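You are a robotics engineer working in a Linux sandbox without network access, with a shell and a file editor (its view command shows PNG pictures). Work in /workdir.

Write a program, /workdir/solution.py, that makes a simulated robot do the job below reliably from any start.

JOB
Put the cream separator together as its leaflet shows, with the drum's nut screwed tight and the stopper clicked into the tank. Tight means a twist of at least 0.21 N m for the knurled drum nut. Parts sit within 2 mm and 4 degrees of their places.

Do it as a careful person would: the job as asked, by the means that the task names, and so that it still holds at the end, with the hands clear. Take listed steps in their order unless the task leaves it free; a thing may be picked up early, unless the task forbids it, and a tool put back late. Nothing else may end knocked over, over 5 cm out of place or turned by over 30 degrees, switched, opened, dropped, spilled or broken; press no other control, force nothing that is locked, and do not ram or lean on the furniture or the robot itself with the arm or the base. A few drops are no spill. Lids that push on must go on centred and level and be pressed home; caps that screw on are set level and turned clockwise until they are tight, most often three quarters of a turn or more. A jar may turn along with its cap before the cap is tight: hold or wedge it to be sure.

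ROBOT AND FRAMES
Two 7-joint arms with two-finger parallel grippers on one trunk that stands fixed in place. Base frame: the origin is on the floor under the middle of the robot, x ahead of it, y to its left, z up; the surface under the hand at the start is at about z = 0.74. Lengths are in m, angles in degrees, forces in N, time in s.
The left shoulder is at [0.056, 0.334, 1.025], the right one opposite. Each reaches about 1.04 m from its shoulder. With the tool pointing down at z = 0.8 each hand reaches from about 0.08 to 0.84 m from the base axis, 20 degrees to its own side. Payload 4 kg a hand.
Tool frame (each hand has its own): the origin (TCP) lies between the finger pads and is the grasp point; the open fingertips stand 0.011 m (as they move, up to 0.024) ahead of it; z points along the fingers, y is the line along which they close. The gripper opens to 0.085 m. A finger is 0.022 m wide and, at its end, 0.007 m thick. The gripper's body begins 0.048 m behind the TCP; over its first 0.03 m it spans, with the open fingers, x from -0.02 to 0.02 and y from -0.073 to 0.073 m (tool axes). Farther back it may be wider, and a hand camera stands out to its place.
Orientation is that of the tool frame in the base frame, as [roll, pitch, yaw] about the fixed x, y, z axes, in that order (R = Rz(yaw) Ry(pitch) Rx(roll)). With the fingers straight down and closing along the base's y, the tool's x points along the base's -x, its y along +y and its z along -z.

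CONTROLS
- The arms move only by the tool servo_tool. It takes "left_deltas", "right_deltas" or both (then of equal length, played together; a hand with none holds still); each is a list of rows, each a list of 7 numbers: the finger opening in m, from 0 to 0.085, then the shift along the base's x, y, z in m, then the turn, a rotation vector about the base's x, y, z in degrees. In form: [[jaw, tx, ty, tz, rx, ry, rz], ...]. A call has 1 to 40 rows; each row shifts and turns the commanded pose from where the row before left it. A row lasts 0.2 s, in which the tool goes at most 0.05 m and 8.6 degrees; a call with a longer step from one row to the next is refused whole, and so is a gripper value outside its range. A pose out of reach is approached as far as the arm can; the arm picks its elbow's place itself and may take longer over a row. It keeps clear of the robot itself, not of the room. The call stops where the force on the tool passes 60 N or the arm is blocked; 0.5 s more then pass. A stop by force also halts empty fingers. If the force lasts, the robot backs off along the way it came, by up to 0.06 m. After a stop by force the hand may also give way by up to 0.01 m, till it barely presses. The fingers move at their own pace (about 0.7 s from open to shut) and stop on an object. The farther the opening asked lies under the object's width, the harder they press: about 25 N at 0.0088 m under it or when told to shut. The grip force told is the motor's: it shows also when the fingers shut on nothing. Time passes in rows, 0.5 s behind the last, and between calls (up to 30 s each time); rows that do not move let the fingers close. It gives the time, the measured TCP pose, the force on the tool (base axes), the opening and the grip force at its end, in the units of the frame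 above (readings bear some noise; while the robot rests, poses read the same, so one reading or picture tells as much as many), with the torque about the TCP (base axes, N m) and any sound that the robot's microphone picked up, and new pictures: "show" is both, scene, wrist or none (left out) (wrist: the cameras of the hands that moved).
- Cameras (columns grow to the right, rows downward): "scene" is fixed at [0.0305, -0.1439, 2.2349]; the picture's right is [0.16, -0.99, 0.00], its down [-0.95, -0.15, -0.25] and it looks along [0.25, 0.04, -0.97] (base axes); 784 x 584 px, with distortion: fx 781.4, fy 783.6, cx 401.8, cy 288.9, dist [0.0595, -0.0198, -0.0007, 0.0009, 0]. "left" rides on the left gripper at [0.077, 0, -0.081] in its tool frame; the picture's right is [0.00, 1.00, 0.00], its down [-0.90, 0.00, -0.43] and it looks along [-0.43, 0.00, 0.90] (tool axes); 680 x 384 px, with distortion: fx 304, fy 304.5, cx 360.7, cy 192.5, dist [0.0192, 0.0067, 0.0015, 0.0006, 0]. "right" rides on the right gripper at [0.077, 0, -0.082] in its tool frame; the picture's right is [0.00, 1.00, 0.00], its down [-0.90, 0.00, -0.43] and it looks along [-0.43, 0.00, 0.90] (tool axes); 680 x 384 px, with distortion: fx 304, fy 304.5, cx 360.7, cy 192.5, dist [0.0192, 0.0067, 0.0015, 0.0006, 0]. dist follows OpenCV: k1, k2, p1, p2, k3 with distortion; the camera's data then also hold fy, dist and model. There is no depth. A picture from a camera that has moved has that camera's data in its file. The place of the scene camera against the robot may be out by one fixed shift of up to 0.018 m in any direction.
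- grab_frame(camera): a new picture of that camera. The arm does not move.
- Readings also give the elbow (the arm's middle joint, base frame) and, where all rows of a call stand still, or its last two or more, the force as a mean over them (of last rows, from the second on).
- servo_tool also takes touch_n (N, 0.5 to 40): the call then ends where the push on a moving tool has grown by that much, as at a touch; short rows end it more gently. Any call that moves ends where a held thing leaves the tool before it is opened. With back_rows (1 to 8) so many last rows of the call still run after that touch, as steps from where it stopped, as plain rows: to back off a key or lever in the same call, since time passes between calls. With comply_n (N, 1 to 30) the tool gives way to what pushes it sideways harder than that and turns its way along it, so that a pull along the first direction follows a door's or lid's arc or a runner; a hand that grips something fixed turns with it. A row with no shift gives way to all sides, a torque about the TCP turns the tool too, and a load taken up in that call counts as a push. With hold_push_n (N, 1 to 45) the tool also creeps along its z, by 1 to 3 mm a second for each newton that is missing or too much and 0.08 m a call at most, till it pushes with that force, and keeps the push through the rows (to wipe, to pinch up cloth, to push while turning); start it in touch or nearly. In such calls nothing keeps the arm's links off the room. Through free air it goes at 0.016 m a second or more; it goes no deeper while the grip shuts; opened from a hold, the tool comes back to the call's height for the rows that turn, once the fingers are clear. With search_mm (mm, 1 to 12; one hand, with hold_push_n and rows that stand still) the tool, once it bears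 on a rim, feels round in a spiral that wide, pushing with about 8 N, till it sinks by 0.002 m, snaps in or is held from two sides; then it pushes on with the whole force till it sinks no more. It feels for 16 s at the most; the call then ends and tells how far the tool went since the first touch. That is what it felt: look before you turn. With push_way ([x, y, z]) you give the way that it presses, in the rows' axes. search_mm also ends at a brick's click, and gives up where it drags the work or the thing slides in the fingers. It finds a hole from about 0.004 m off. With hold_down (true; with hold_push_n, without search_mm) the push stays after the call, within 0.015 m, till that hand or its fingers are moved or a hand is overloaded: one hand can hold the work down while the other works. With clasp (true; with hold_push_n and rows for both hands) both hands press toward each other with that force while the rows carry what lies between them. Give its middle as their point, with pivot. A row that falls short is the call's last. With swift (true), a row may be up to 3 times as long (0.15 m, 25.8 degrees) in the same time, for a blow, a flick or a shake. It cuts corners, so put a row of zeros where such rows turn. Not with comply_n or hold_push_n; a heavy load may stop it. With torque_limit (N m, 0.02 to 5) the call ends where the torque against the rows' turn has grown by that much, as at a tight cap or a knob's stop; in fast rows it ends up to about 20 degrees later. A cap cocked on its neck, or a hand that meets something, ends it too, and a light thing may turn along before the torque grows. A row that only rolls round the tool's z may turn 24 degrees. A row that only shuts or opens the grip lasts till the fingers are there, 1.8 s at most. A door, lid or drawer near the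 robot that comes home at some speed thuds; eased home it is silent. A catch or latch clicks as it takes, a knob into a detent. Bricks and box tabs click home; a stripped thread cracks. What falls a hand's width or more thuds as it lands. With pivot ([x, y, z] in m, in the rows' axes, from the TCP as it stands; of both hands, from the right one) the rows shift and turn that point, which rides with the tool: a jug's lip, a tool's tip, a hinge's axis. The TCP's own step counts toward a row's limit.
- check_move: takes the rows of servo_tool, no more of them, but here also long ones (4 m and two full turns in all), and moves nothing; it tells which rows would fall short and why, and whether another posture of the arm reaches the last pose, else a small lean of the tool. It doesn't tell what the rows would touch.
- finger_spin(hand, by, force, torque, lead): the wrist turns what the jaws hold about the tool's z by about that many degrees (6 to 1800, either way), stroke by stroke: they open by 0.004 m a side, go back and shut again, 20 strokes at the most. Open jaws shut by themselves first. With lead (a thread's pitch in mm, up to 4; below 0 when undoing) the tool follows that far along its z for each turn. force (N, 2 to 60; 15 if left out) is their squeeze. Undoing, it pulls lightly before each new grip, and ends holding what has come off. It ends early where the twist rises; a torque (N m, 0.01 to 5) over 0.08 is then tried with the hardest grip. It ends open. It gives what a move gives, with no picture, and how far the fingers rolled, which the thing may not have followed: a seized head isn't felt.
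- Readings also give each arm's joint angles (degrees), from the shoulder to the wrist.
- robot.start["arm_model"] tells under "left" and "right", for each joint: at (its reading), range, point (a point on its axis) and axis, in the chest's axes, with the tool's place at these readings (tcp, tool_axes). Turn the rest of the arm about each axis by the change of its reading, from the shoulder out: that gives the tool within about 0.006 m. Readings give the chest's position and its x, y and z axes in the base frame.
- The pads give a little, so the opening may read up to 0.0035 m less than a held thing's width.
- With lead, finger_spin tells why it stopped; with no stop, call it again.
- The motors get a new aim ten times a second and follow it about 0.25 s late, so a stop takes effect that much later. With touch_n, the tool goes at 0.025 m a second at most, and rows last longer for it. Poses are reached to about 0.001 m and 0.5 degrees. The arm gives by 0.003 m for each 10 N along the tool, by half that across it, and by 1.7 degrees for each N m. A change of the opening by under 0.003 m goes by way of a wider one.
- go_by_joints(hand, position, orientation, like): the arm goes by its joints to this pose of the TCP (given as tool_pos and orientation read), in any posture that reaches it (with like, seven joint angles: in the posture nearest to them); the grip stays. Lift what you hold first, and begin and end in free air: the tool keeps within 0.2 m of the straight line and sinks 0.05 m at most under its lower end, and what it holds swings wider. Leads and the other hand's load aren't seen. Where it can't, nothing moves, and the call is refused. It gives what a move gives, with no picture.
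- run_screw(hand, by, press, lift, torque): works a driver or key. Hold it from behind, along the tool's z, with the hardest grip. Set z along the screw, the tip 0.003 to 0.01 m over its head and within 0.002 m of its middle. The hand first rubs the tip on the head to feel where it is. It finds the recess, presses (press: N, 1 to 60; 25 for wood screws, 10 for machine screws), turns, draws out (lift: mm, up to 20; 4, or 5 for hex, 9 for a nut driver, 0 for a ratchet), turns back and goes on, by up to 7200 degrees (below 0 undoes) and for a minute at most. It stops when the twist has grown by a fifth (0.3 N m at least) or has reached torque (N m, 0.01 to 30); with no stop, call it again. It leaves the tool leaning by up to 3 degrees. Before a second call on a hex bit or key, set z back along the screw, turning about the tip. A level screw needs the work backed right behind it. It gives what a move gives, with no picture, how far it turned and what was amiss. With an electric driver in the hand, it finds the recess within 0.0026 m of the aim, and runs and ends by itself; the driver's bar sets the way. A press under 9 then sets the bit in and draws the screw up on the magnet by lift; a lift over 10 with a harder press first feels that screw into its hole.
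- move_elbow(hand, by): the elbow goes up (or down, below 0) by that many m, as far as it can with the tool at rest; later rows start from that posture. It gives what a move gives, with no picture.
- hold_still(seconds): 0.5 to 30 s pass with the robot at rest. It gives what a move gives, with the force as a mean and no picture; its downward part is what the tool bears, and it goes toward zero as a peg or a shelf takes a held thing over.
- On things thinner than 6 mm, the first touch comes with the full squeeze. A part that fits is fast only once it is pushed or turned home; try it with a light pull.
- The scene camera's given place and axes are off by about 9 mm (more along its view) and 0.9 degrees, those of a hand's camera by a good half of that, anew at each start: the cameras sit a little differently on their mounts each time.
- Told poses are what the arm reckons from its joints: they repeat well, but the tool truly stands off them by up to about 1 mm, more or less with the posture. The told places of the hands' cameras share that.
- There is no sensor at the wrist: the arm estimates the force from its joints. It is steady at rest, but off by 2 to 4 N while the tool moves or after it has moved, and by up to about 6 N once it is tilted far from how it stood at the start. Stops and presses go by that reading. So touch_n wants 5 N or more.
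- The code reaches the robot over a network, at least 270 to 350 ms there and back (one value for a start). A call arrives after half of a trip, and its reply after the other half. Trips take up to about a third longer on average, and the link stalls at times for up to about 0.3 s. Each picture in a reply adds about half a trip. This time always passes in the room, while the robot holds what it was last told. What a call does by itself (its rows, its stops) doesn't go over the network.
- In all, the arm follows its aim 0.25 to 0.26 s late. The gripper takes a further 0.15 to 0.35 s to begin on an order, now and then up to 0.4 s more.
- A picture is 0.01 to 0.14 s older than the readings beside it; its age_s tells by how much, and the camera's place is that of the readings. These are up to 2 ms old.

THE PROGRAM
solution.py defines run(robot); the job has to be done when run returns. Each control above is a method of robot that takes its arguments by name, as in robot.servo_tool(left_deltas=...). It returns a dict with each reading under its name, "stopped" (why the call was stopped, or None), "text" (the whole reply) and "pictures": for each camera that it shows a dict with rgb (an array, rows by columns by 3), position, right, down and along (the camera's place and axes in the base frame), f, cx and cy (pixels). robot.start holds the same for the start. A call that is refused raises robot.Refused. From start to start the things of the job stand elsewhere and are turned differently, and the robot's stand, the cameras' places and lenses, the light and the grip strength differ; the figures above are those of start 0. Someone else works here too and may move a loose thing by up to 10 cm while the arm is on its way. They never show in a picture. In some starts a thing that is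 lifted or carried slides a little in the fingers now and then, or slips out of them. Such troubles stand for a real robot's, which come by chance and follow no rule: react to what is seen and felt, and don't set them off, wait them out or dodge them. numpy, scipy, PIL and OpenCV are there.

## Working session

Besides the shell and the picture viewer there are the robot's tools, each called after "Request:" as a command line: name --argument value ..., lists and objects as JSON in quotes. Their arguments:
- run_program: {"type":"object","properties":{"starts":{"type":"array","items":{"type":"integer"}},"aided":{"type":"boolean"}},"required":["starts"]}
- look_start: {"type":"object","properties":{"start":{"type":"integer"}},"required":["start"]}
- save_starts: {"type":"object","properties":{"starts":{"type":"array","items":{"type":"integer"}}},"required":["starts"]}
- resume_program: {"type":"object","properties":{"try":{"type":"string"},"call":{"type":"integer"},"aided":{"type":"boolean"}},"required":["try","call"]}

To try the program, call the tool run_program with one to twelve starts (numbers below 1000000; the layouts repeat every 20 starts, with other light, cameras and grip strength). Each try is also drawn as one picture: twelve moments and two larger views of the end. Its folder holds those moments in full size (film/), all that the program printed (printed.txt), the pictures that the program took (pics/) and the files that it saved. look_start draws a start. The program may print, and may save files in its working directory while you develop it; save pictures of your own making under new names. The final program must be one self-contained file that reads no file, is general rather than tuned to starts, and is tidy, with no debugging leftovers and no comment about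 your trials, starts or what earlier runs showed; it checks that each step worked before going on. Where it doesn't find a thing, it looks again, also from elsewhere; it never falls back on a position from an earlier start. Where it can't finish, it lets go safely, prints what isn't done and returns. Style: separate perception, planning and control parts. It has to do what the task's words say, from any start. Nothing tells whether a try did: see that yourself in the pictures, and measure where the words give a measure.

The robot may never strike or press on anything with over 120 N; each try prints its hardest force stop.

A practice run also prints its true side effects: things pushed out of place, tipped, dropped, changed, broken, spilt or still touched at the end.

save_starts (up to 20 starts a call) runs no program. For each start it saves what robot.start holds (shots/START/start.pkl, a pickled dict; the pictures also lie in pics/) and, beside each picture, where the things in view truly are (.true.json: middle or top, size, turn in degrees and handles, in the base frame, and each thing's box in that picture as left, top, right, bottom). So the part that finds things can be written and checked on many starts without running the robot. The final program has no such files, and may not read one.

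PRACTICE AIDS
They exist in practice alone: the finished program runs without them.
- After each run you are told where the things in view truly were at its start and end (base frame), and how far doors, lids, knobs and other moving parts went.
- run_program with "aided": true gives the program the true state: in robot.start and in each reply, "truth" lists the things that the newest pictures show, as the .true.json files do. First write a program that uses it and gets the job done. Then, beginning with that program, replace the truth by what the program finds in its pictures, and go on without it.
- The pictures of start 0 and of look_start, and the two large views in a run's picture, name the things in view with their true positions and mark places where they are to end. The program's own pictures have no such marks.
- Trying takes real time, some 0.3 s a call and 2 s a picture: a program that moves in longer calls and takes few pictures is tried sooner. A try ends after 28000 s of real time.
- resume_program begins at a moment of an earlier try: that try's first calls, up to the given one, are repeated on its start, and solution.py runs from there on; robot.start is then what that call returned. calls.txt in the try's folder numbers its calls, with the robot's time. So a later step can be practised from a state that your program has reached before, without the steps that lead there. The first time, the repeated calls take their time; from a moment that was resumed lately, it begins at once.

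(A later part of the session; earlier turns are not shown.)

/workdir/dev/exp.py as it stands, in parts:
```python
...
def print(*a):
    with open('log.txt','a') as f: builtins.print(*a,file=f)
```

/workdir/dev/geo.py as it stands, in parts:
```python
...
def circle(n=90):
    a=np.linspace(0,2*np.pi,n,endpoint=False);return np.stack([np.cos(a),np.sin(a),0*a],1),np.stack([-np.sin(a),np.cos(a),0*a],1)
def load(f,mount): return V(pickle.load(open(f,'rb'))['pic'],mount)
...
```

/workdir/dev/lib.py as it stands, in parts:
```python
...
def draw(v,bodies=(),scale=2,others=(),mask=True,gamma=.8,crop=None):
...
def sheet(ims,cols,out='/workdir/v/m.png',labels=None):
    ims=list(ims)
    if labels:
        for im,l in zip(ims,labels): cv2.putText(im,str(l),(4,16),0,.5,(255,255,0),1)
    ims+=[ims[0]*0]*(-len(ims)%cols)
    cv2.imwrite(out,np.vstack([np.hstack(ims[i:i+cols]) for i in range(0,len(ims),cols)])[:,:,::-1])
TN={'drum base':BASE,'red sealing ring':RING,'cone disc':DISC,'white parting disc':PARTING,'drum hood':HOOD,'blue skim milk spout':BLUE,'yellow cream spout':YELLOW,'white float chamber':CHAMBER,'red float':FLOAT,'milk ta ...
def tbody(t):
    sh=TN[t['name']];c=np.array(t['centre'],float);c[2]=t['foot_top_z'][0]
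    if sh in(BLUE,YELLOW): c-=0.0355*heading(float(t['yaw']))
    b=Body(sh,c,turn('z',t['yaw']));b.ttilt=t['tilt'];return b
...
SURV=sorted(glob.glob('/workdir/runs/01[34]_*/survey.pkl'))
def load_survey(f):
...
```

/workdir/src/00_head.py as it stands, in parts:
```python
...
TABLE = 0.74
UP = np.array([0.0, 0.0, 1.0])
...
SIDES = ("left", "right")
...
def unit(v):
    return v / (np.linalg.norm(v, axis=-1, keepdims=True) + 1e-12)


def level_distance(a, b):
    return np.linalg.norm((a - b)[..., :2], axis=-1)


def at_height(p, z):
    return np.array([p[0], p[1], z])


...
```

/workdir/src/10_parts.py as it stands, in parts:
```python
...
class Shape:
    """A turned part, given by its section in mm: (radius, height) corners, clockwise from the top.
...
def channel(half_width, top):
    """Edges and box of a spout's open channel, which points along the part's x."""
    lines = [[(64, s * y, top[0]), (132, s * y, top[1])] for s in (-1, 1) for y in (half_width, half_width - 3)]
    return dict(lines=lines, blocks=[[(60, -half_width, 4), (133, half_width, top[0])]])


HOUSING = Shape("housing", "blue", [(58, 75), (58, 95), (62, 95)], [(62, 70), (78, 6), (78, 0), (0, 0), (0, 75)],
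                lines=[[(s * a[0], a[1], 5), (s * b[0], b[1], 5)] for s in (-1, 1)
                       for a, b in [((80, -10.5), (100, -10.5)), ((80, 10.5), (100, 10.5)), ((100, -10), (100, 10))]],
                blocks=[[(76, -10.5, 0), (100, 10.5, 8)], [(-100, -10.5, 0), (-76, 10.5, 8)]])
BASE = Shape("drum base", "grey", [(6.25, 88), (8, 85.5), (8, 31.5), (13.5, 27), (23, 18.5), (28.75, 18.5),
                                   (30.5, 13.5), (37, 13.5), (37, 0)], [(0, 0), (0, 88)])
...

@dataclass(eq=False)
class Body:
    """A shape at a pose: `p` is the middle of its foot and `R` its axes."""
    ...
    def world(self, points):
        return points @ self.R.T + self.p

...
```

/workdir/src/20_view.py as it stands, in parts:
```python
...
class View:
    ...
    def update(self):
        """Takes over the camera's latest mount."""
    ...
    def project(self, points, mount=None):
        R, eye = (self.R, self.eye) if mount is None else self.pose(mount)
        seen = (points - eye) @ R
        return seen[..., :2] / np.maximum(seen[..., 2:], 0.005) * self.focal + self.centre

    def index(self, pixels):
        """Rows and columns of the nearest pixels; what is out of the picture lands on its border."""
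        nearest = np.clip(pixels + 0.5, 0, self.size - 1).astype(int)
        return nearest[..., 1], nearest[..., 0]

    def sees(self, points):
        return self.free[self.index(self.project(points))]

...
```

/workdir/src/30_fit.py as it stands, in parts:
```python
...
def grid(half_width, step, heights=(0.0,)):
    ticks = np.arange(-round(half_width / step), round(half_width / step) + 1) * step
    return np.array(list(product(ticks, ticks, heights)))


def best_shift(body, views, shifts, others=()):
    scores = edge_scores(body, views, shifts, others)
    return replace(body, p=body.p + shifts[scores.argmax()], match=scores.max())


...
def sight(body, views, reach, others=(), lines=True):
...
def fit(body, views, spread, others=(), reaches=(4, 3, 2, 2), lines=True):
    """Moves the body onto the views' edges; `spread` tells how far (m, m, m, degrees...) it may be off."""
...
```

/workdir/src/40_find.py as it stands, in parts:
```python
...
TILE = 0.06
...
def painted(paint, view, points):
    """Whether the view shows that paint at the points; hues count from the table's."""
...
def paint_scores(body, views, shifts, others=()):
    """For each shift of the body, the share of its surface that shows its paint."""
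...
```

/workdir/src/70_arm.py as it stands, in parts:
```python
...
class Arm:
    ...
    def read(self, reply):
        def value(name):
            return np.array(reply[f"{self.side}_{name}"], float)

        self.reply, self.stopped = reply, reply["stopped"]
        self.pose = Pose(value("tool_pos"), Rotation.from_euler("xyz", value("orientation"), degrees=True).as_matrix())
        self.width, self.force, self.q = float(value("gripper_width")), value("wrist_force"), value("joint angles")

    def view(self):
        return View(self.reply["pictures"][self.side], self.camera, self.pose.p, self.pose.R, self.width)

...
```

```bash
cd /workdir; cat > dev/t9.py <<'E'
exec(open('/workdir/dev/lib.py').read())
cal=pickle.load(open('v/cal.pkl','rb'))
f=SURV[int(sys.argv[1])]
d,V,T=load_survey(f)
ims=[]
for k in SIDES:
    V[k][0].camera.mount=cal[f,k][0]
    for v in V[k]: v.update()
B=[tbody(t) for t in T if t['name'] in TN]
for k in SIDES:
    for i in (1,2,3,4,6,8):
        ims.append(draw(V[k][i],[],1,mask=False))
sheet(ims,3)
for t in T: print(t)
E
python dev/t9.py 6
```

```text
{'name': 'drum base', 'centre': [0.569, 0.177, 0.793], 'size': [0.074, 0.074, 0.088], 'yaw': 97.0, 'tilt': 0, 'foot_top_z': [0.749, 0.837]}
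{'name': 'red sealing ring', 'centre': [0.543, 0.41, 0.761], 'size': [0.072, 0.072, 0.005], 'yaw': -80.0, 'tilt': 0, 'foot_top_z': [0.759, 0.764]}
{'name': 'cone disc', 'centre': [0.356, 0.373, 0.771], 'size': [0.058, 0.057, 0.014], 'yaw': -80.0, 'tilt': 0, 'foot_top_z': [0.764, 0.778]}
{'name': 'cone disc', 'centre': [0.372, 0.28, 0.771], 'size': [0.058, 0.057, 0.014], 'yaw': -80.0, 'tilt': 0, 'foot_top_z': [0.764, 0.778]}
{'name': 'cone disc', 'centre': [0.388, 0.186, 0.771], 'size': [0.058, 0.057, 0.014], 'yaw': -80.0, 'tilt': 0, 'foot_top_z': [0.764, 0.778]}
{'name': 'cone disc', 'centre': [0.445, 0.388, 0.771], 'size': [0.058, 0.057, 0.014], 'yaw': -80.0, 'tilt': 0, 'foot_top_z': [0.764, 0.778]}
{'name': 'cone disc', 'centre': [0.461, 0.295, 0.771], 'size': [0.058, 0.057, 0.014], 'yaw': -80.0, 'tilt': 0, 'foot_top_z': [0.764, 0.778]}
{'name': 'white parting disc', 'centre': [0.477, 0.201, 0.781], 'size': [0.058, 0.057, 0.032], 'yaw': -80.0, 'tilt': 0, 'foot_top_z': [0.764, 0.797]}
{'name': 'drum hood', 'centre': [0.559, 0.311, 0.777], 'size': [0.073, 0.073, 0.057], 'yaw': -80.0, 'tilt': 0, 'foot_top_z': [0.749, 0.806]}
{'name': 'blue skim milk spout', 'centre': [0.386, -0.124, 0.761], 'size': [0.195, 0.124, 0.042], 'yaw': -73.0, 'tilt': 0, 'foot_top_z': [0.74, 0.782]}
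{'name': 'yellow cream spout', 'centre': [0.731, -0.112, 0.762], 'size': [0.195, 0.124, 0.045], 'yaw': 11.0, 'tilt': 0, 'foot_top_z': [0.74, 0.785]}
{'name': 'white float chamber', 'centre': [0.388, -0.404, 0.761], 'size': [0.124, 0.124, 0.043], 'yaw': 26.0, 'tilt': 0, 'foot_top_z': [0.74, 0.783]}
{'name': 'red float', 'centre': [0.455, 0.079, 0.754], 'size': [0.044, 0.044, 0.028], 'yaw': 77.0, 'tilt': 0, 'foot_top_z': [0.74, 0.768]}
{'name': 'milk tank', 'centre': [0.736, -0.401, 0.79], 'size': [0.18, 0.18, 0.1], 'yaw': -172.0, 'tilt': 0, 'foot_top_z': [0.74, 0.84]}
{'name': 'knurled drum nut', 'centre': [0.388, 0.052, 0.746], 'size': [0.03, 0.029, 0.013], 'yaw': -102.0, 'tilt': 0, 'foot_top_z': [0.74, 0.753]}
{'name': 'tank stopper', 'centre': [0.761, -0.251, 0.798], 'size': [0.032, 0.032, 0.117], 'yaw': -124.0, 'tilt': 0, 'foot_top_z': [0.74, 0.857]}
{'name': 'drying board', 'centre': [0.471, 0.296, 0.76], 'size': [0.3, 0.29, 0.04], 'yaw': -80.0, 'tilt': 0, 'foot_top_z': [0.74, 0.78]}
```

View /workdir/v/m.png

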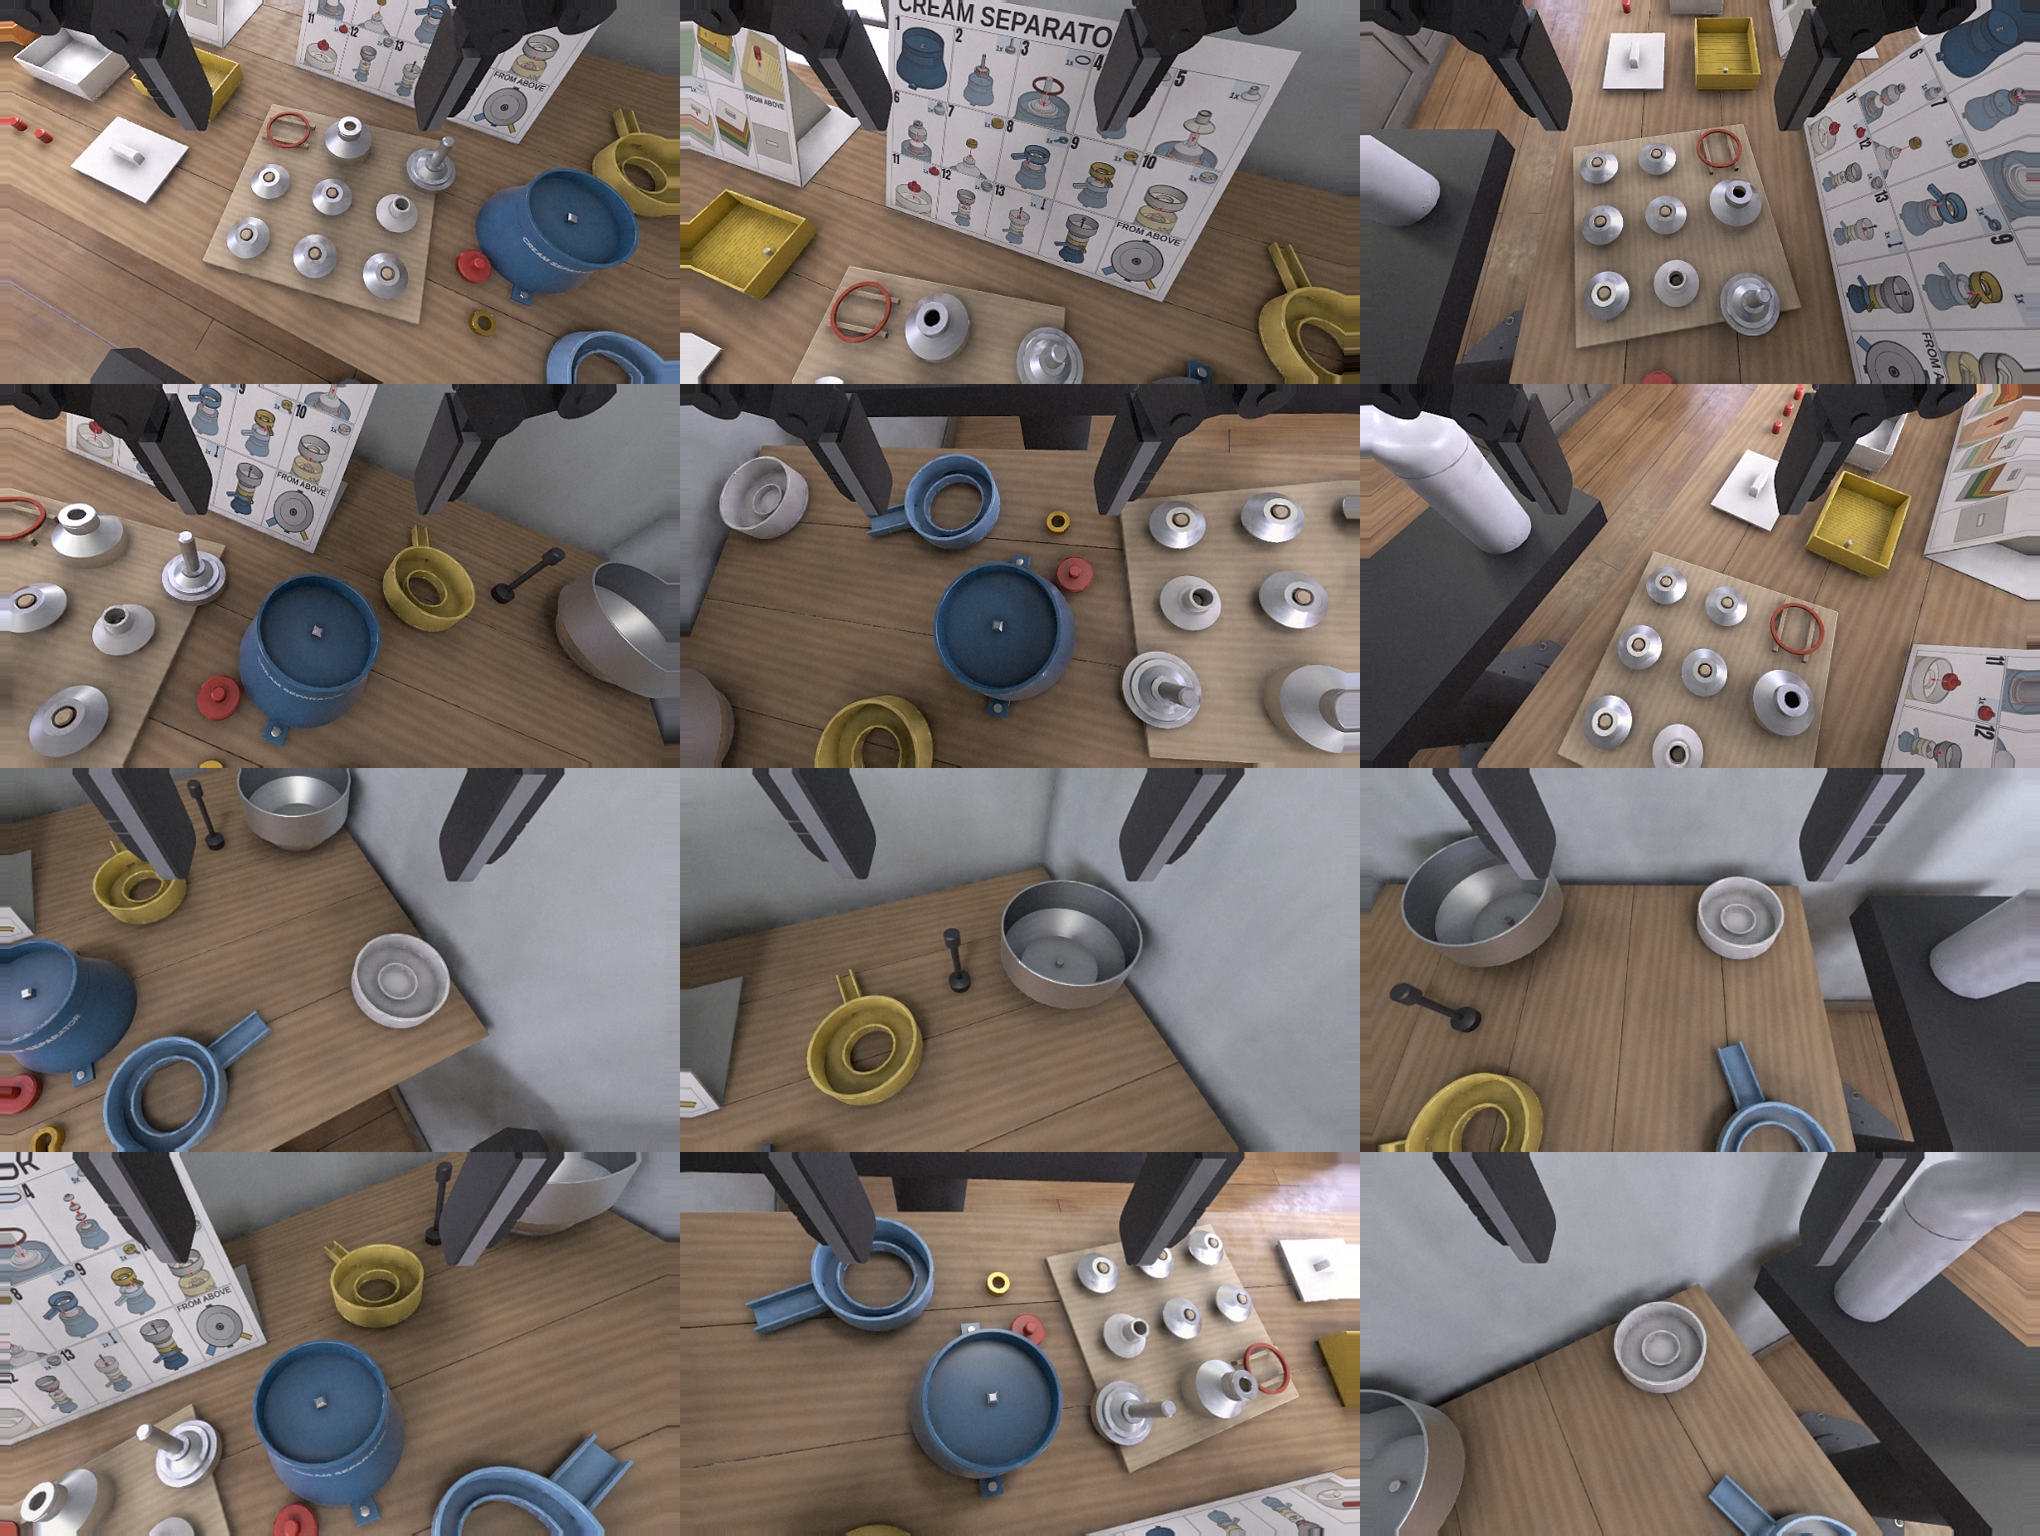

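```bash
cd /workdir; cat >> dev/lib.py <<'E'

def cal_survey(f):
    cal=pickle.load(open('/workdir/v/cal.pkl','rb'))
    d,V,T=load_survey(f);views=[]
    for k in SIDES:
        if (f,k) not in cal: continue
        V[k][0].camera.mount=cal[f,k][0]
        for v in V[k]: v.update();v.side=k
        views+=V[k]
    H=Body(HOUSING,np.mean([cal[f,k][1] for k in SIDES if (f,k) in cal],0))
    return d,views,[tbody(t) for t in T if t['name'] in TN],H
E
cat > dev/t10.py <<'E'
exec(open('/workdir/dev/lib.py').read())
acc={}
for f in SURV[4:]:
    d,views,B,H=cal_survey(f);o=[]
    for b in B:
        if b.ttilt>1: continue
        others=[x for x in B if x is not b]+[H]
        vs=[v for v in views if v.sees(b.world(b.shape.skin)).mean()>0.5]
        g=fit(b,vs,(.003,.003,0,0,0,0),others,reaches=(3,2,2),lines=False)
        o.append(f"{b.shape.name[-5:]}{len(vs)}{(g.p-b.p)[:2]*1000}{g.match:.2f}")
        for s in sight(g,vs,2.5,others,lines=False):
            r=np.hypot(*s.points[:,:2].T);z=s.points[:,2]
            for i,(cr,cz) in enumerate(b.shape.circles):
                m=(abs(r-cr)<1e-6)&(abs(z-cz)<1e-6)
                if not m.any(): continue
                P=s.points[m];e=lambda P:((s.view.project(g.world(P))-s.pixels[m])*s.normals[m]).sum(1)
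                e0=e(P);jr=(e(P+1e-4*unit(P*[1,1,0]))-e0)*10;jz=(e(P+1e-4*UP)-e0)*10
                acc.setdefault((b.shape.name,i,cr,cz),[]).append(np.c_[e0,jr,jz,s.weights[m]])
    print(f[-13:-11],*o)
for k,a in acc.items():
    a=np.vstack(a);x=np.zeros(2)
    for _ in range(10):
        e=a[:,0]+a[:,1:3]@x;w=a[:,3]/(1+(e/0.7)**2)**2
        x=-np.linalg.solve((a[:,1:3].T*w)@a[:,1:3]+.1*np.eye(2),(a[:,1:3].T*w)@a[:,0])
    print(k[0],k[1],f"({k[2]*1000:.1f},{k[3]*1000:.1f}) -> ({k[2]*1000+x[0]:.1f},{k[3]*1000+x[1]:.1f}) n={len(a)} w={w.mean():.2f}")
E
time python dev/t10.py > v/t10.txt; head -3 v/t10.txt; tail -n +13 v/t10.txt
```

```text
40  base10[ 0.8 -1.3]0.67  ring7[ 1.6 -1.9]0.78  disc3[ 1.6 -0.3]0.87  disc4[ 1.1 -0.4]0.87  disc6[ 0.6 -0.5]0.83  disc5[ 1.8 -0.6]0.78  disc7[ 1.3 -0.8]0.78  disc8[ 0.7 -0.8]0.74  hood8[ 1.1 -1. ]0.69 spout6[0.1 0.4]0.80 spout10[-0.1 -0.7]0.78 amber6[-0.2 -1.3]0.68 float6[-0.  -0.4]0.71  tank5[ 0.5 -0.7]0.67 m nut12[ 1.5 -0.5]0.71 opper8[ 0.2 -1.1]0.70
44  base10[0.8 0.8]0.75  ring7[-0.4 -0.5]0.78  disc5[-0.8 -0.1]0.78  disc6[-0.1 -0.1]0.84  disc6[-0.6 -0.4]0.81  disc5[-0.5  0.8]0.78  disc7[0.1 0.7]0.79  disc10[-0.2  0.8]0.74  hood11[-0.4  0.3]0.72 spout10[0.8 0.1]0.81 spout7[0.7 0.5]0.82 amber5[0.8 0.1]0.72 float9[0.5 0.2]0.71  tank8[ 1.2 -0.6]0.70 m nut7[-0.6  0.4]0.76 opper10[0.8 0.4]0.82
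46  base11[0.4 0.5]0.75  ring6[0.9 0.5]0.82  disc4[0.8 1.4]0.83  disc6[0.7 0.3]0.85  disc8[0.5 0.4]0.83  disc5[1.  1.2]0.83  disc8[0.7 0.2]0.83  disc9[0.2 0.3]0.77  hood9[1.3 0.8]0.75 spout6[0.1 0.8]0.88 spout11[-0.6  0.4]0.80 amber4[-0.4  0.8]0.76 float11[0.7 0.1]0.72  tank6[0.  0.5]0.70 m nut9[0.5 0.5]0.76 opper8[-0.3  0.4]0.80
drum base 0 (6.2,88.0) -> (6.3,88.7) n=1034 w=0.44
drum base 1 (8.0,85.5) -> (7.8,86.2) n=869 w=0.49
drum base 2 (8.0,31.5) -> (7.7,32.7) n=546 w=0.55
drum base 3 (13.5,27.0) -> (13.7,28.0) n=1447 w=0.44
drum base 4 (23.0,18.5) -> (22.9,19.5) n=2799 w=0.54
drum base 5 (28.8,18.5) -> (28.9,18.8) n=3522 w=0.46
drum base 6 (30.5,13.5) -> (30.3,14.2) n=2809 w=0.42
drum base 7 (37.0,13.5) -> (37.4,14.3) n=4648 w=0.61
drum base 8 (37.0,0.0) -> (36.3,-0.8) n=2064 w=0.40
sealing ring 0 (31.0,0.0) -> (30.4,1.7) n=2115 w=0.59
sealing ring 1 (31.0,4.7) -> (30.9,4.9) n=4057 w=0.40
sealing ring 2 (36.0,4.7) -> (36.2,3.6) n=4647 w=0.50
sealing ring 3 (36.0,0.0) -> (36.3,1.8) n=2135 w=0.62
cone disc 0 (8.8,14.0) -> (8.8,14.7) n=5693 w=0.69
cone disc 1 (15.0,14.0) -> (15.1,15.0) n=9545 w=0.54
cone disc 2 (29.0,1.5) -> (29.2,1.9) n=17591 w=0.65
cone disc 3 (29.0,0.0) -> (29.2,1.7) n=7915 w=0.69
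parting disc 0 (8.6,32.5) -> (8.2,33.4) n=1751 w=0.61
parting disc 1 (11.5,32.5) -> (12.1,33.3) n=2393 w=0.47
parting disc 2 (11.5,14.5) -> (11.6,15.2) n=1169 w=0.43
parting disc 3 (15.0,14.5) -> (14.9,15.1) n=2380 w=0.34
parting disc 4 (29.0,1.5) -> (29.3,2.6) n=5582 w=0.66
parting disc 5 (29.0,0.0) -> (29.1,1.9) n=2669 w=0.68
drum hood 0 (8.6,56.5) -> (8.1,57.0) n=1210 w=0.56
drum hood 1 (17.0,56.5) -> (17.5,57.2) n=2419 w=0.56
drum hood 2 (17.8,41.0) -> (17.6,42.0) n=1292 w=0.57
drum hood 3 (36.5,24.5) -> (36.7,24.9) n=4531 w=0.63
drum hood 4 (36.5,0.0) -> (36.4,0.2) n=2321 w=0.35
blue spout 0 (39.6,8.0) -> (39.8,8.3) n=1558 w=0.61
blue spout 1 (39.6,24.0) -> (39.3,24.1) n=2704 w=0.59
blue spout 2 (42.5,24.0) -> (43.0,24.4) n=2814 w=0.64
blue spout 3 (42.5,12.0) -> (42.2,9.6) n=881 w=0.36
blue spout 4 (58.0,12.0) -> (58.2,11.8) n=2123 w=0.47
blue spout 5 (58.0,42.0) -> (57.7,42.1) n=3514 w=0.63
blue spout 6 (62.0,42.0) -> (62.2,42.3) n=3733 w=0.64
blue spout 7 (62.0,8.0) -> (62.2,8.5) n=1566 w=0.65
yellow spout 0 (28.6,8.0) -> (28.7,8.3) n=1219 w=0.64
yellow spout 1 (28.6,24.0) -> (28.3,24.0) n=2550 w=0.61
yellow spout 2 (31.6,24.0) -> (32.1,24.2) n=2719 w=0.62
yellow spout 3 (31.6,12.0) -> (31.2,10.9) n=891 w=0.41
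yellow spout 4 (58.0,12.0) -> (58.1,11.8) n=2498 w=0.39
yellow spout 5 (58.0,45.0) -> (57.6,45.0) n=4782 w=0.59
yellow spout 6 (62.0,45.0) -> (62.3,45.0) n=5109 w=0.60
yellow spout 7 (62.0,8.0) -> (62.1,8.1) n=2117 w=0.66
float chamber 0 (24.0,11.0) -> (23.9,10.4) n=585 w=0.25
float chamber 1 (24.0,21.6) -> (23.6,21.3) n=1219 w=0.50
float chamber 2 (27.2,21.6) -> (27.4,21.9) n=1388 w=0.65
float chamber 3 (27.2,11.0) -> (26.4,10.2) n=546 w=0.42
float chamber 4 (58.0,11.0) -> (58.3,12.0) n=1454 w=0.34
float chamber 5 (58.0,43.0) -> (57.6,42.9) n=2846 w=0.52
float chamber 6 (62.0,43.0) -> (62.5,43.2) n=3051 w=0.60
float chamber 7 (62.0,8.0) -> (62.3,7.7) n=1330 w=0.69
float 0 (7.0,27.5) -> (6.9,26.9) n=1729 w=0.38
float 1 (7.0,12.4) -> (6.6,14.5) n=848 w=0.56
float 2 (22.0,12.4) -> (22.0,12.3) n=5508 w=0.54
float 3 (22.0,0.0) -> (22.0,2.9) n=2475 w=0.55
milk tank 3 (87.0,42.0) -> (86.7,46.2) n=1380 w=0.54
milk tank 4 (87.0,100.0) -> (86.6,99.7) n=2753 w=0.58
milk tank 5 (90.0,100.0) -> (90.5,99.8) n=2852 w=0.56
milk tank 6 (90.0,41.0) -> (90.2,44.2) n=1822 w=0.46
milk tank 0 (5.6,22.0) -> (5.6,21.5) n=529 w=0.50
milk tank 2 (57.6,11.0) -> (58.0,11.2) n=1095 w=0.53
milk tank 1 (5.6,11.0) -> (5.8,11.4) n=239 w=0.43
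drum nut 0 (8.4,0.0) -> (8.8,0.1) n=1089 w=0.41
drum nut 1 (8.4,13.0) -> (8.0,13.4) n=2829 w=0.61
drum nut 2 (15.0,13.0) -> (14.6,12.7) n=5061 w=0.57
drum nut 3 (15.0,0.0) -> (14.6,1.3) n=2306 w=0.49
stopper 0 (10.0,116.0) -> (9.8,115.4) n=2387 w=0.50
stopper 1 (10.0,99.0) -> (9.4,99.3) n=1264 w=0.47
stopper 3 (5.0,22.0) -> (4.6,20.5) n=736 w=0.54
stopper 4 (16.0,14.0) -> (16.0,13.7) n=4315 w=0.57
stopper 5 (16.0,0.0) -> (15.6,1.5) n=2311 w=0.59
stopper 2 (5.0,96.0) -> (4.9,96.1) n=3 w=0.33
real	0m28.008s
user	0m28.673s
sys	0m0.440s
```

```bash
cd /workdir; python - <<'E'
import re
s=open('src/10_parts.py').read()
a=s.index('BASE = Shape');b=s.index('@dataclass(eq=False)')
s=s[:a]+'''BASE = Shape("drum base", "grey", [(6.25, 88), (8, 85.5), (8, 32), (13.5, 27.3), (23, 18.7), (28.8, 18.3),
                                   (30.4, 13.5), (37.2, 13.5), (37, 0)], [(0, 0), (0, 88)])
RING = Shape("sealing ring", "red", [(30.8, 1.2), (30.9, 4.2), (36.1, 3.4), (36.2, 1.2)], [(33.5, 0)])
DISC = Shape("cone disc", "grey", [(8.75, 14), (15, 14), (29.1, 1.1)], [(27, 0), (14, 12), (8.75, 12)])
PARTING = Shape("parting disc", "grey", [(8.4, 32.5), (11.8, 32.5), (11.6, 14.4), (15, 14.3), (29.1, 1.5)],
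                [(27, 0), (14, 12), (8.4, 12)])
HOOD = Shape("drum hood", "grey", [(8.4, 56.5), (17.3, 56.5), (17.6, 41.3), (36.6, 24.3), (36.5, 0)],
             [(34, 0), (34, 23), (15, 40), (15, 53), (8.4, 53)])
NUT = Shape("drum nut", "yellow", [(8.4, 0), (8.2, 13), (14.7, 12.8), (14.7, 0.8)])
BLUE = Shape("blue spout", "blue", [(39.6, 8), (39.5, 24), (42.8, 24), (42.5, 11), (58, 11.5), (57.8, 42), (62.1, 42),
                                    (62.1, 8)], [(57, 8), (57, 0), (54, 0), (54, 8)], **channel(15, (24, 18)))
YELLOW = Shape("yellow spout", "yellow", [(28.6, 8), (28.5, 24), (31.8, 24), (31.5, 11), (58, 11.5), (57.8, 45),
                                          (62.1, 45), (62.1, 8)], [(57, 8), (57, 0), (54, 0), (54, 8)],
               **channel(10, (24, 18)))
CHAMBER = Shape("float chamber", "grey", [(24, 11), (23.8, 21.6), (27.2, 21.7), (27, 11), (58, 11.5), (57.8, 43),
                                          (62.2, 43), (62.2, 8)], [(57, 8), (57, 0), (0, 0), (0, 11)])
FLOAT = Shape("float", "red", [(7, 27.2), (7, 13.5), (22, 12.3), (22, 2.5)], [(20, 0), (0, 0), (0, 27.2)])
TANK = Shape("milk tank", "grey", [(5.6, 22), (5.6, 11), (57.8, 11), (86.8, 45.5), (86.8, 100), (90.2, 100), (90.2, 44)],
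             [(60, 8), (57, 8), (57, 0), (0, 0), (0, 22)])
STOPPER = Shape("stopper", "black", [(10, 115.5), (9.7, 99), (4.8, 96), (4.8, 21), (16, 13.8), (15.8, 1.2)],
                [(14, 0), (0, 0), (0, 115.5)])


'''+s[b:]
open('src/10_parts.py','w').write(s)
E
cat > src/42_scan.py <<'E'


BOARD, RAILS, PEGS = TABLE + 0.0095, TABLE + 0.0195, TABLE + 0.0245
RESTS = {BASE: (BOARD, TABLE), HOOD: (BOARD, TABLE), RING: (RAILS,), DISC: (PEGS,), PARTING: (PEGS,)}


def showing(views, body, share=0.5):
    return [view for view in views if view.sees(body.world(body.shape.skin)).mean() > share]


def scan(shape, views, tiles, heights, others):
    """Places in the tiles where the views show the shape's paint and edges, the likeliest first."""
    found = []
    for tile, z in product(tiles, heights):
        body = Body(shape, at_height(tile, z))
        corners = body.p + grid(TILE / 2, TILE / 2, (shape.height,))
        near = sorted((view for view in views if view.sees(corners).any()),
                      key=lambda view: np.linalg.norm(view.eye - body.p) / view.sees(corners).mean())[:6]
        shifts = grid(TILE / 2, 0.005)
        paint = paint_scores(body, near, shifts, others)
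        if paint.max() < 0.55:
            continue
        shifts = shifts[paint >= 0.55]
        shifts = (shifts[:, None] + grid(0.0017, 0.0017)).reshape(-1, 3)
        found.append(best_shift(body, near, shifts, others))
    return sorted(found, key=lambda body: -body.match)
E
cat > dev/t11.py <<'E'
exec(open('/workdir/dev/lib.py').read())
for f in SURV[int(sys.argv[1]):int(sys.argv[2])]:
    d,views,B,H=cal_survey(f);o=[];t0=time.time()
    tiles=[np.array([x,y,0]) for x in np.arange(0.24,0.92,TILE) for y in np.arange(-0.57,0.6,TILE)]
    for sh in (TANK,BLUE,YELLOW,CHAMBER,HOOD,BASE,PARTING,DISC,RING,FLOAT,NUT,STOPPER):
        t1=time.time()
        C=scan(sh,views,tiles,RESTS.get(sh,(TABLE,)),[H])
        tr=[b for b in B if b.shape is sh]
        good=[max([c.match for c in C if level_distance(c.p,b.p)<.006],default=0) for b in tr]
        bad=[c for c in C if all(level_distance(c.p,b.p)>sh.radius for b in tr)]
        near=min(B+[H],key=lambda b:level_distance(b.p,bad[0].p)) if bad else None
        o.append(f"{sh.name[-6:]} {min(good,default=-1):.2f}/{bad[0].match if bad else 0:.2f}{'('+near.shape.name[-4:]+')' if bad and level_distance(near.p,bad[0].p)<.05 else ''} n{len(C)} {time.time()-t1:.0f}s|")
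    print(f[-13:-11],*o,round(time.time()-t0))
E
time python dev/t11.py 4 6
```

```text
40 k tank 0.71/0.29 n115 13s|  spout 0.79/0.54(sing) n5 2s|  spout 0.71/0.32 n8 3s| hamber 0.66/0.40 n113 14s| m hood 0.67/0.49(base) n270 18s| m base 0.57/0.43(disc) n258 30s| g disc 0.67/0.58(disc) n138 9s| e disc 0.67/0.60(disc) n142 9s| g ring 0.70/0.00 n1 3s| float 0.64/0.00 n2 3s| um nut 0.74/0.32 n17 4s| topper 0.69/0.29 n23 3s| 110
44 k tank 0.74/0.34 n124 15s|  spout 0.79/0.45(sing) n6 2s|  spout 0.71/0.33 n10 3s| hamber 0.67/0.28 n120 17s| m hood 0.65/0.50 n274 24s| m base 0.62/0.42(disc) n274 30s| g disc 0.67/0.58(disc) n142 11s| e disc 0.64/0.59(disc) n145 9s| g ring 0.70/0.00 n1 3s| float 0.63/0.00 n1 3s| um nut 0.76/0.32 n18 4s| topper 0.74/0.20 n17 3s| 123
real	3m54.271s
user	3m50.054s
sys	0m4.095s
```

```bash
cd /workdir; cat > dev/t12.py <<'E'
exec(open('/workdir/dev/lib.py').read())
ims=[]
for f in SURV[4:]:
    d,views,B,H=cal_survey(f)
    xs,ys=np.arange(1.1,0.15,-.005),np.arange(.7,-.7,-.005)
    P=np.array([(x,y,TABLE) for x in xs for y in ys])
    n=np.zeros(len(P));w=np.zeros(len(P))
    for v in views:
        s=v.sees(P);n+=s;w+=s&painted('wood',v,P)
    im=np.stack([np.where(w>0,120+135*w/np.maximum(n,1),0),np.where(w>1,200,0),np.where(n==0,255,0)],1).reshape(len(xs),len(ys),3).astype('uint8')
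    im=cv2.resize(im,None,fx=2,fy=2,interpolation=0)
    for b in B+[H]: cv2.circle(im,(int((.7-b.p[1])*400),int((1.1-b.p[0])*400)),int(b.shape.radius*400),(255,255,255),1)
    ims.append(im)
sheet(ims,3,labels=[f[-13:-11] for f in SURV[4:]])
E
python dev/t12.py; python - <<'E'
import json,glob
for i in (0,1,2):
  seen={}
  for f in glob.glob(f'/workdir/shots/{i}/**/*.true.json',recursive=True):
    for t in json.load(open(f))['things']: seen[t['name']]=t
  print(list(seen))
E
grep -rl -i leaflet runs/014_start40 | head
```

```text
['drum base', 'red sealing ring', 'cone disc', 'white parting disc', 'drum hood', 'blue skim milk spout', 'yellow cream spout', 'white float chamber', 'red float', 'milk tank', 'knurled drum nut', 'tank stopper']
['drum base', 'red sealing ring', 'cone disc', 'white parting disc', 'drum hood', 'blue skim milk spout', 'yellow cream spout', 'white float chamber', 'red float', 'milk tank', 'knurled drum nut', 'tank stopper']
['drum base', 'red sealing ring', 'cone disc', 'white parting disc', 'drum hood', 'blue skim milk spout', 'yellow cream spout', 'white float chamber', 'red float', 'milk tank', 'knurled drum nut', 'tank stopper']
runs/014_start40/solution.py
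```

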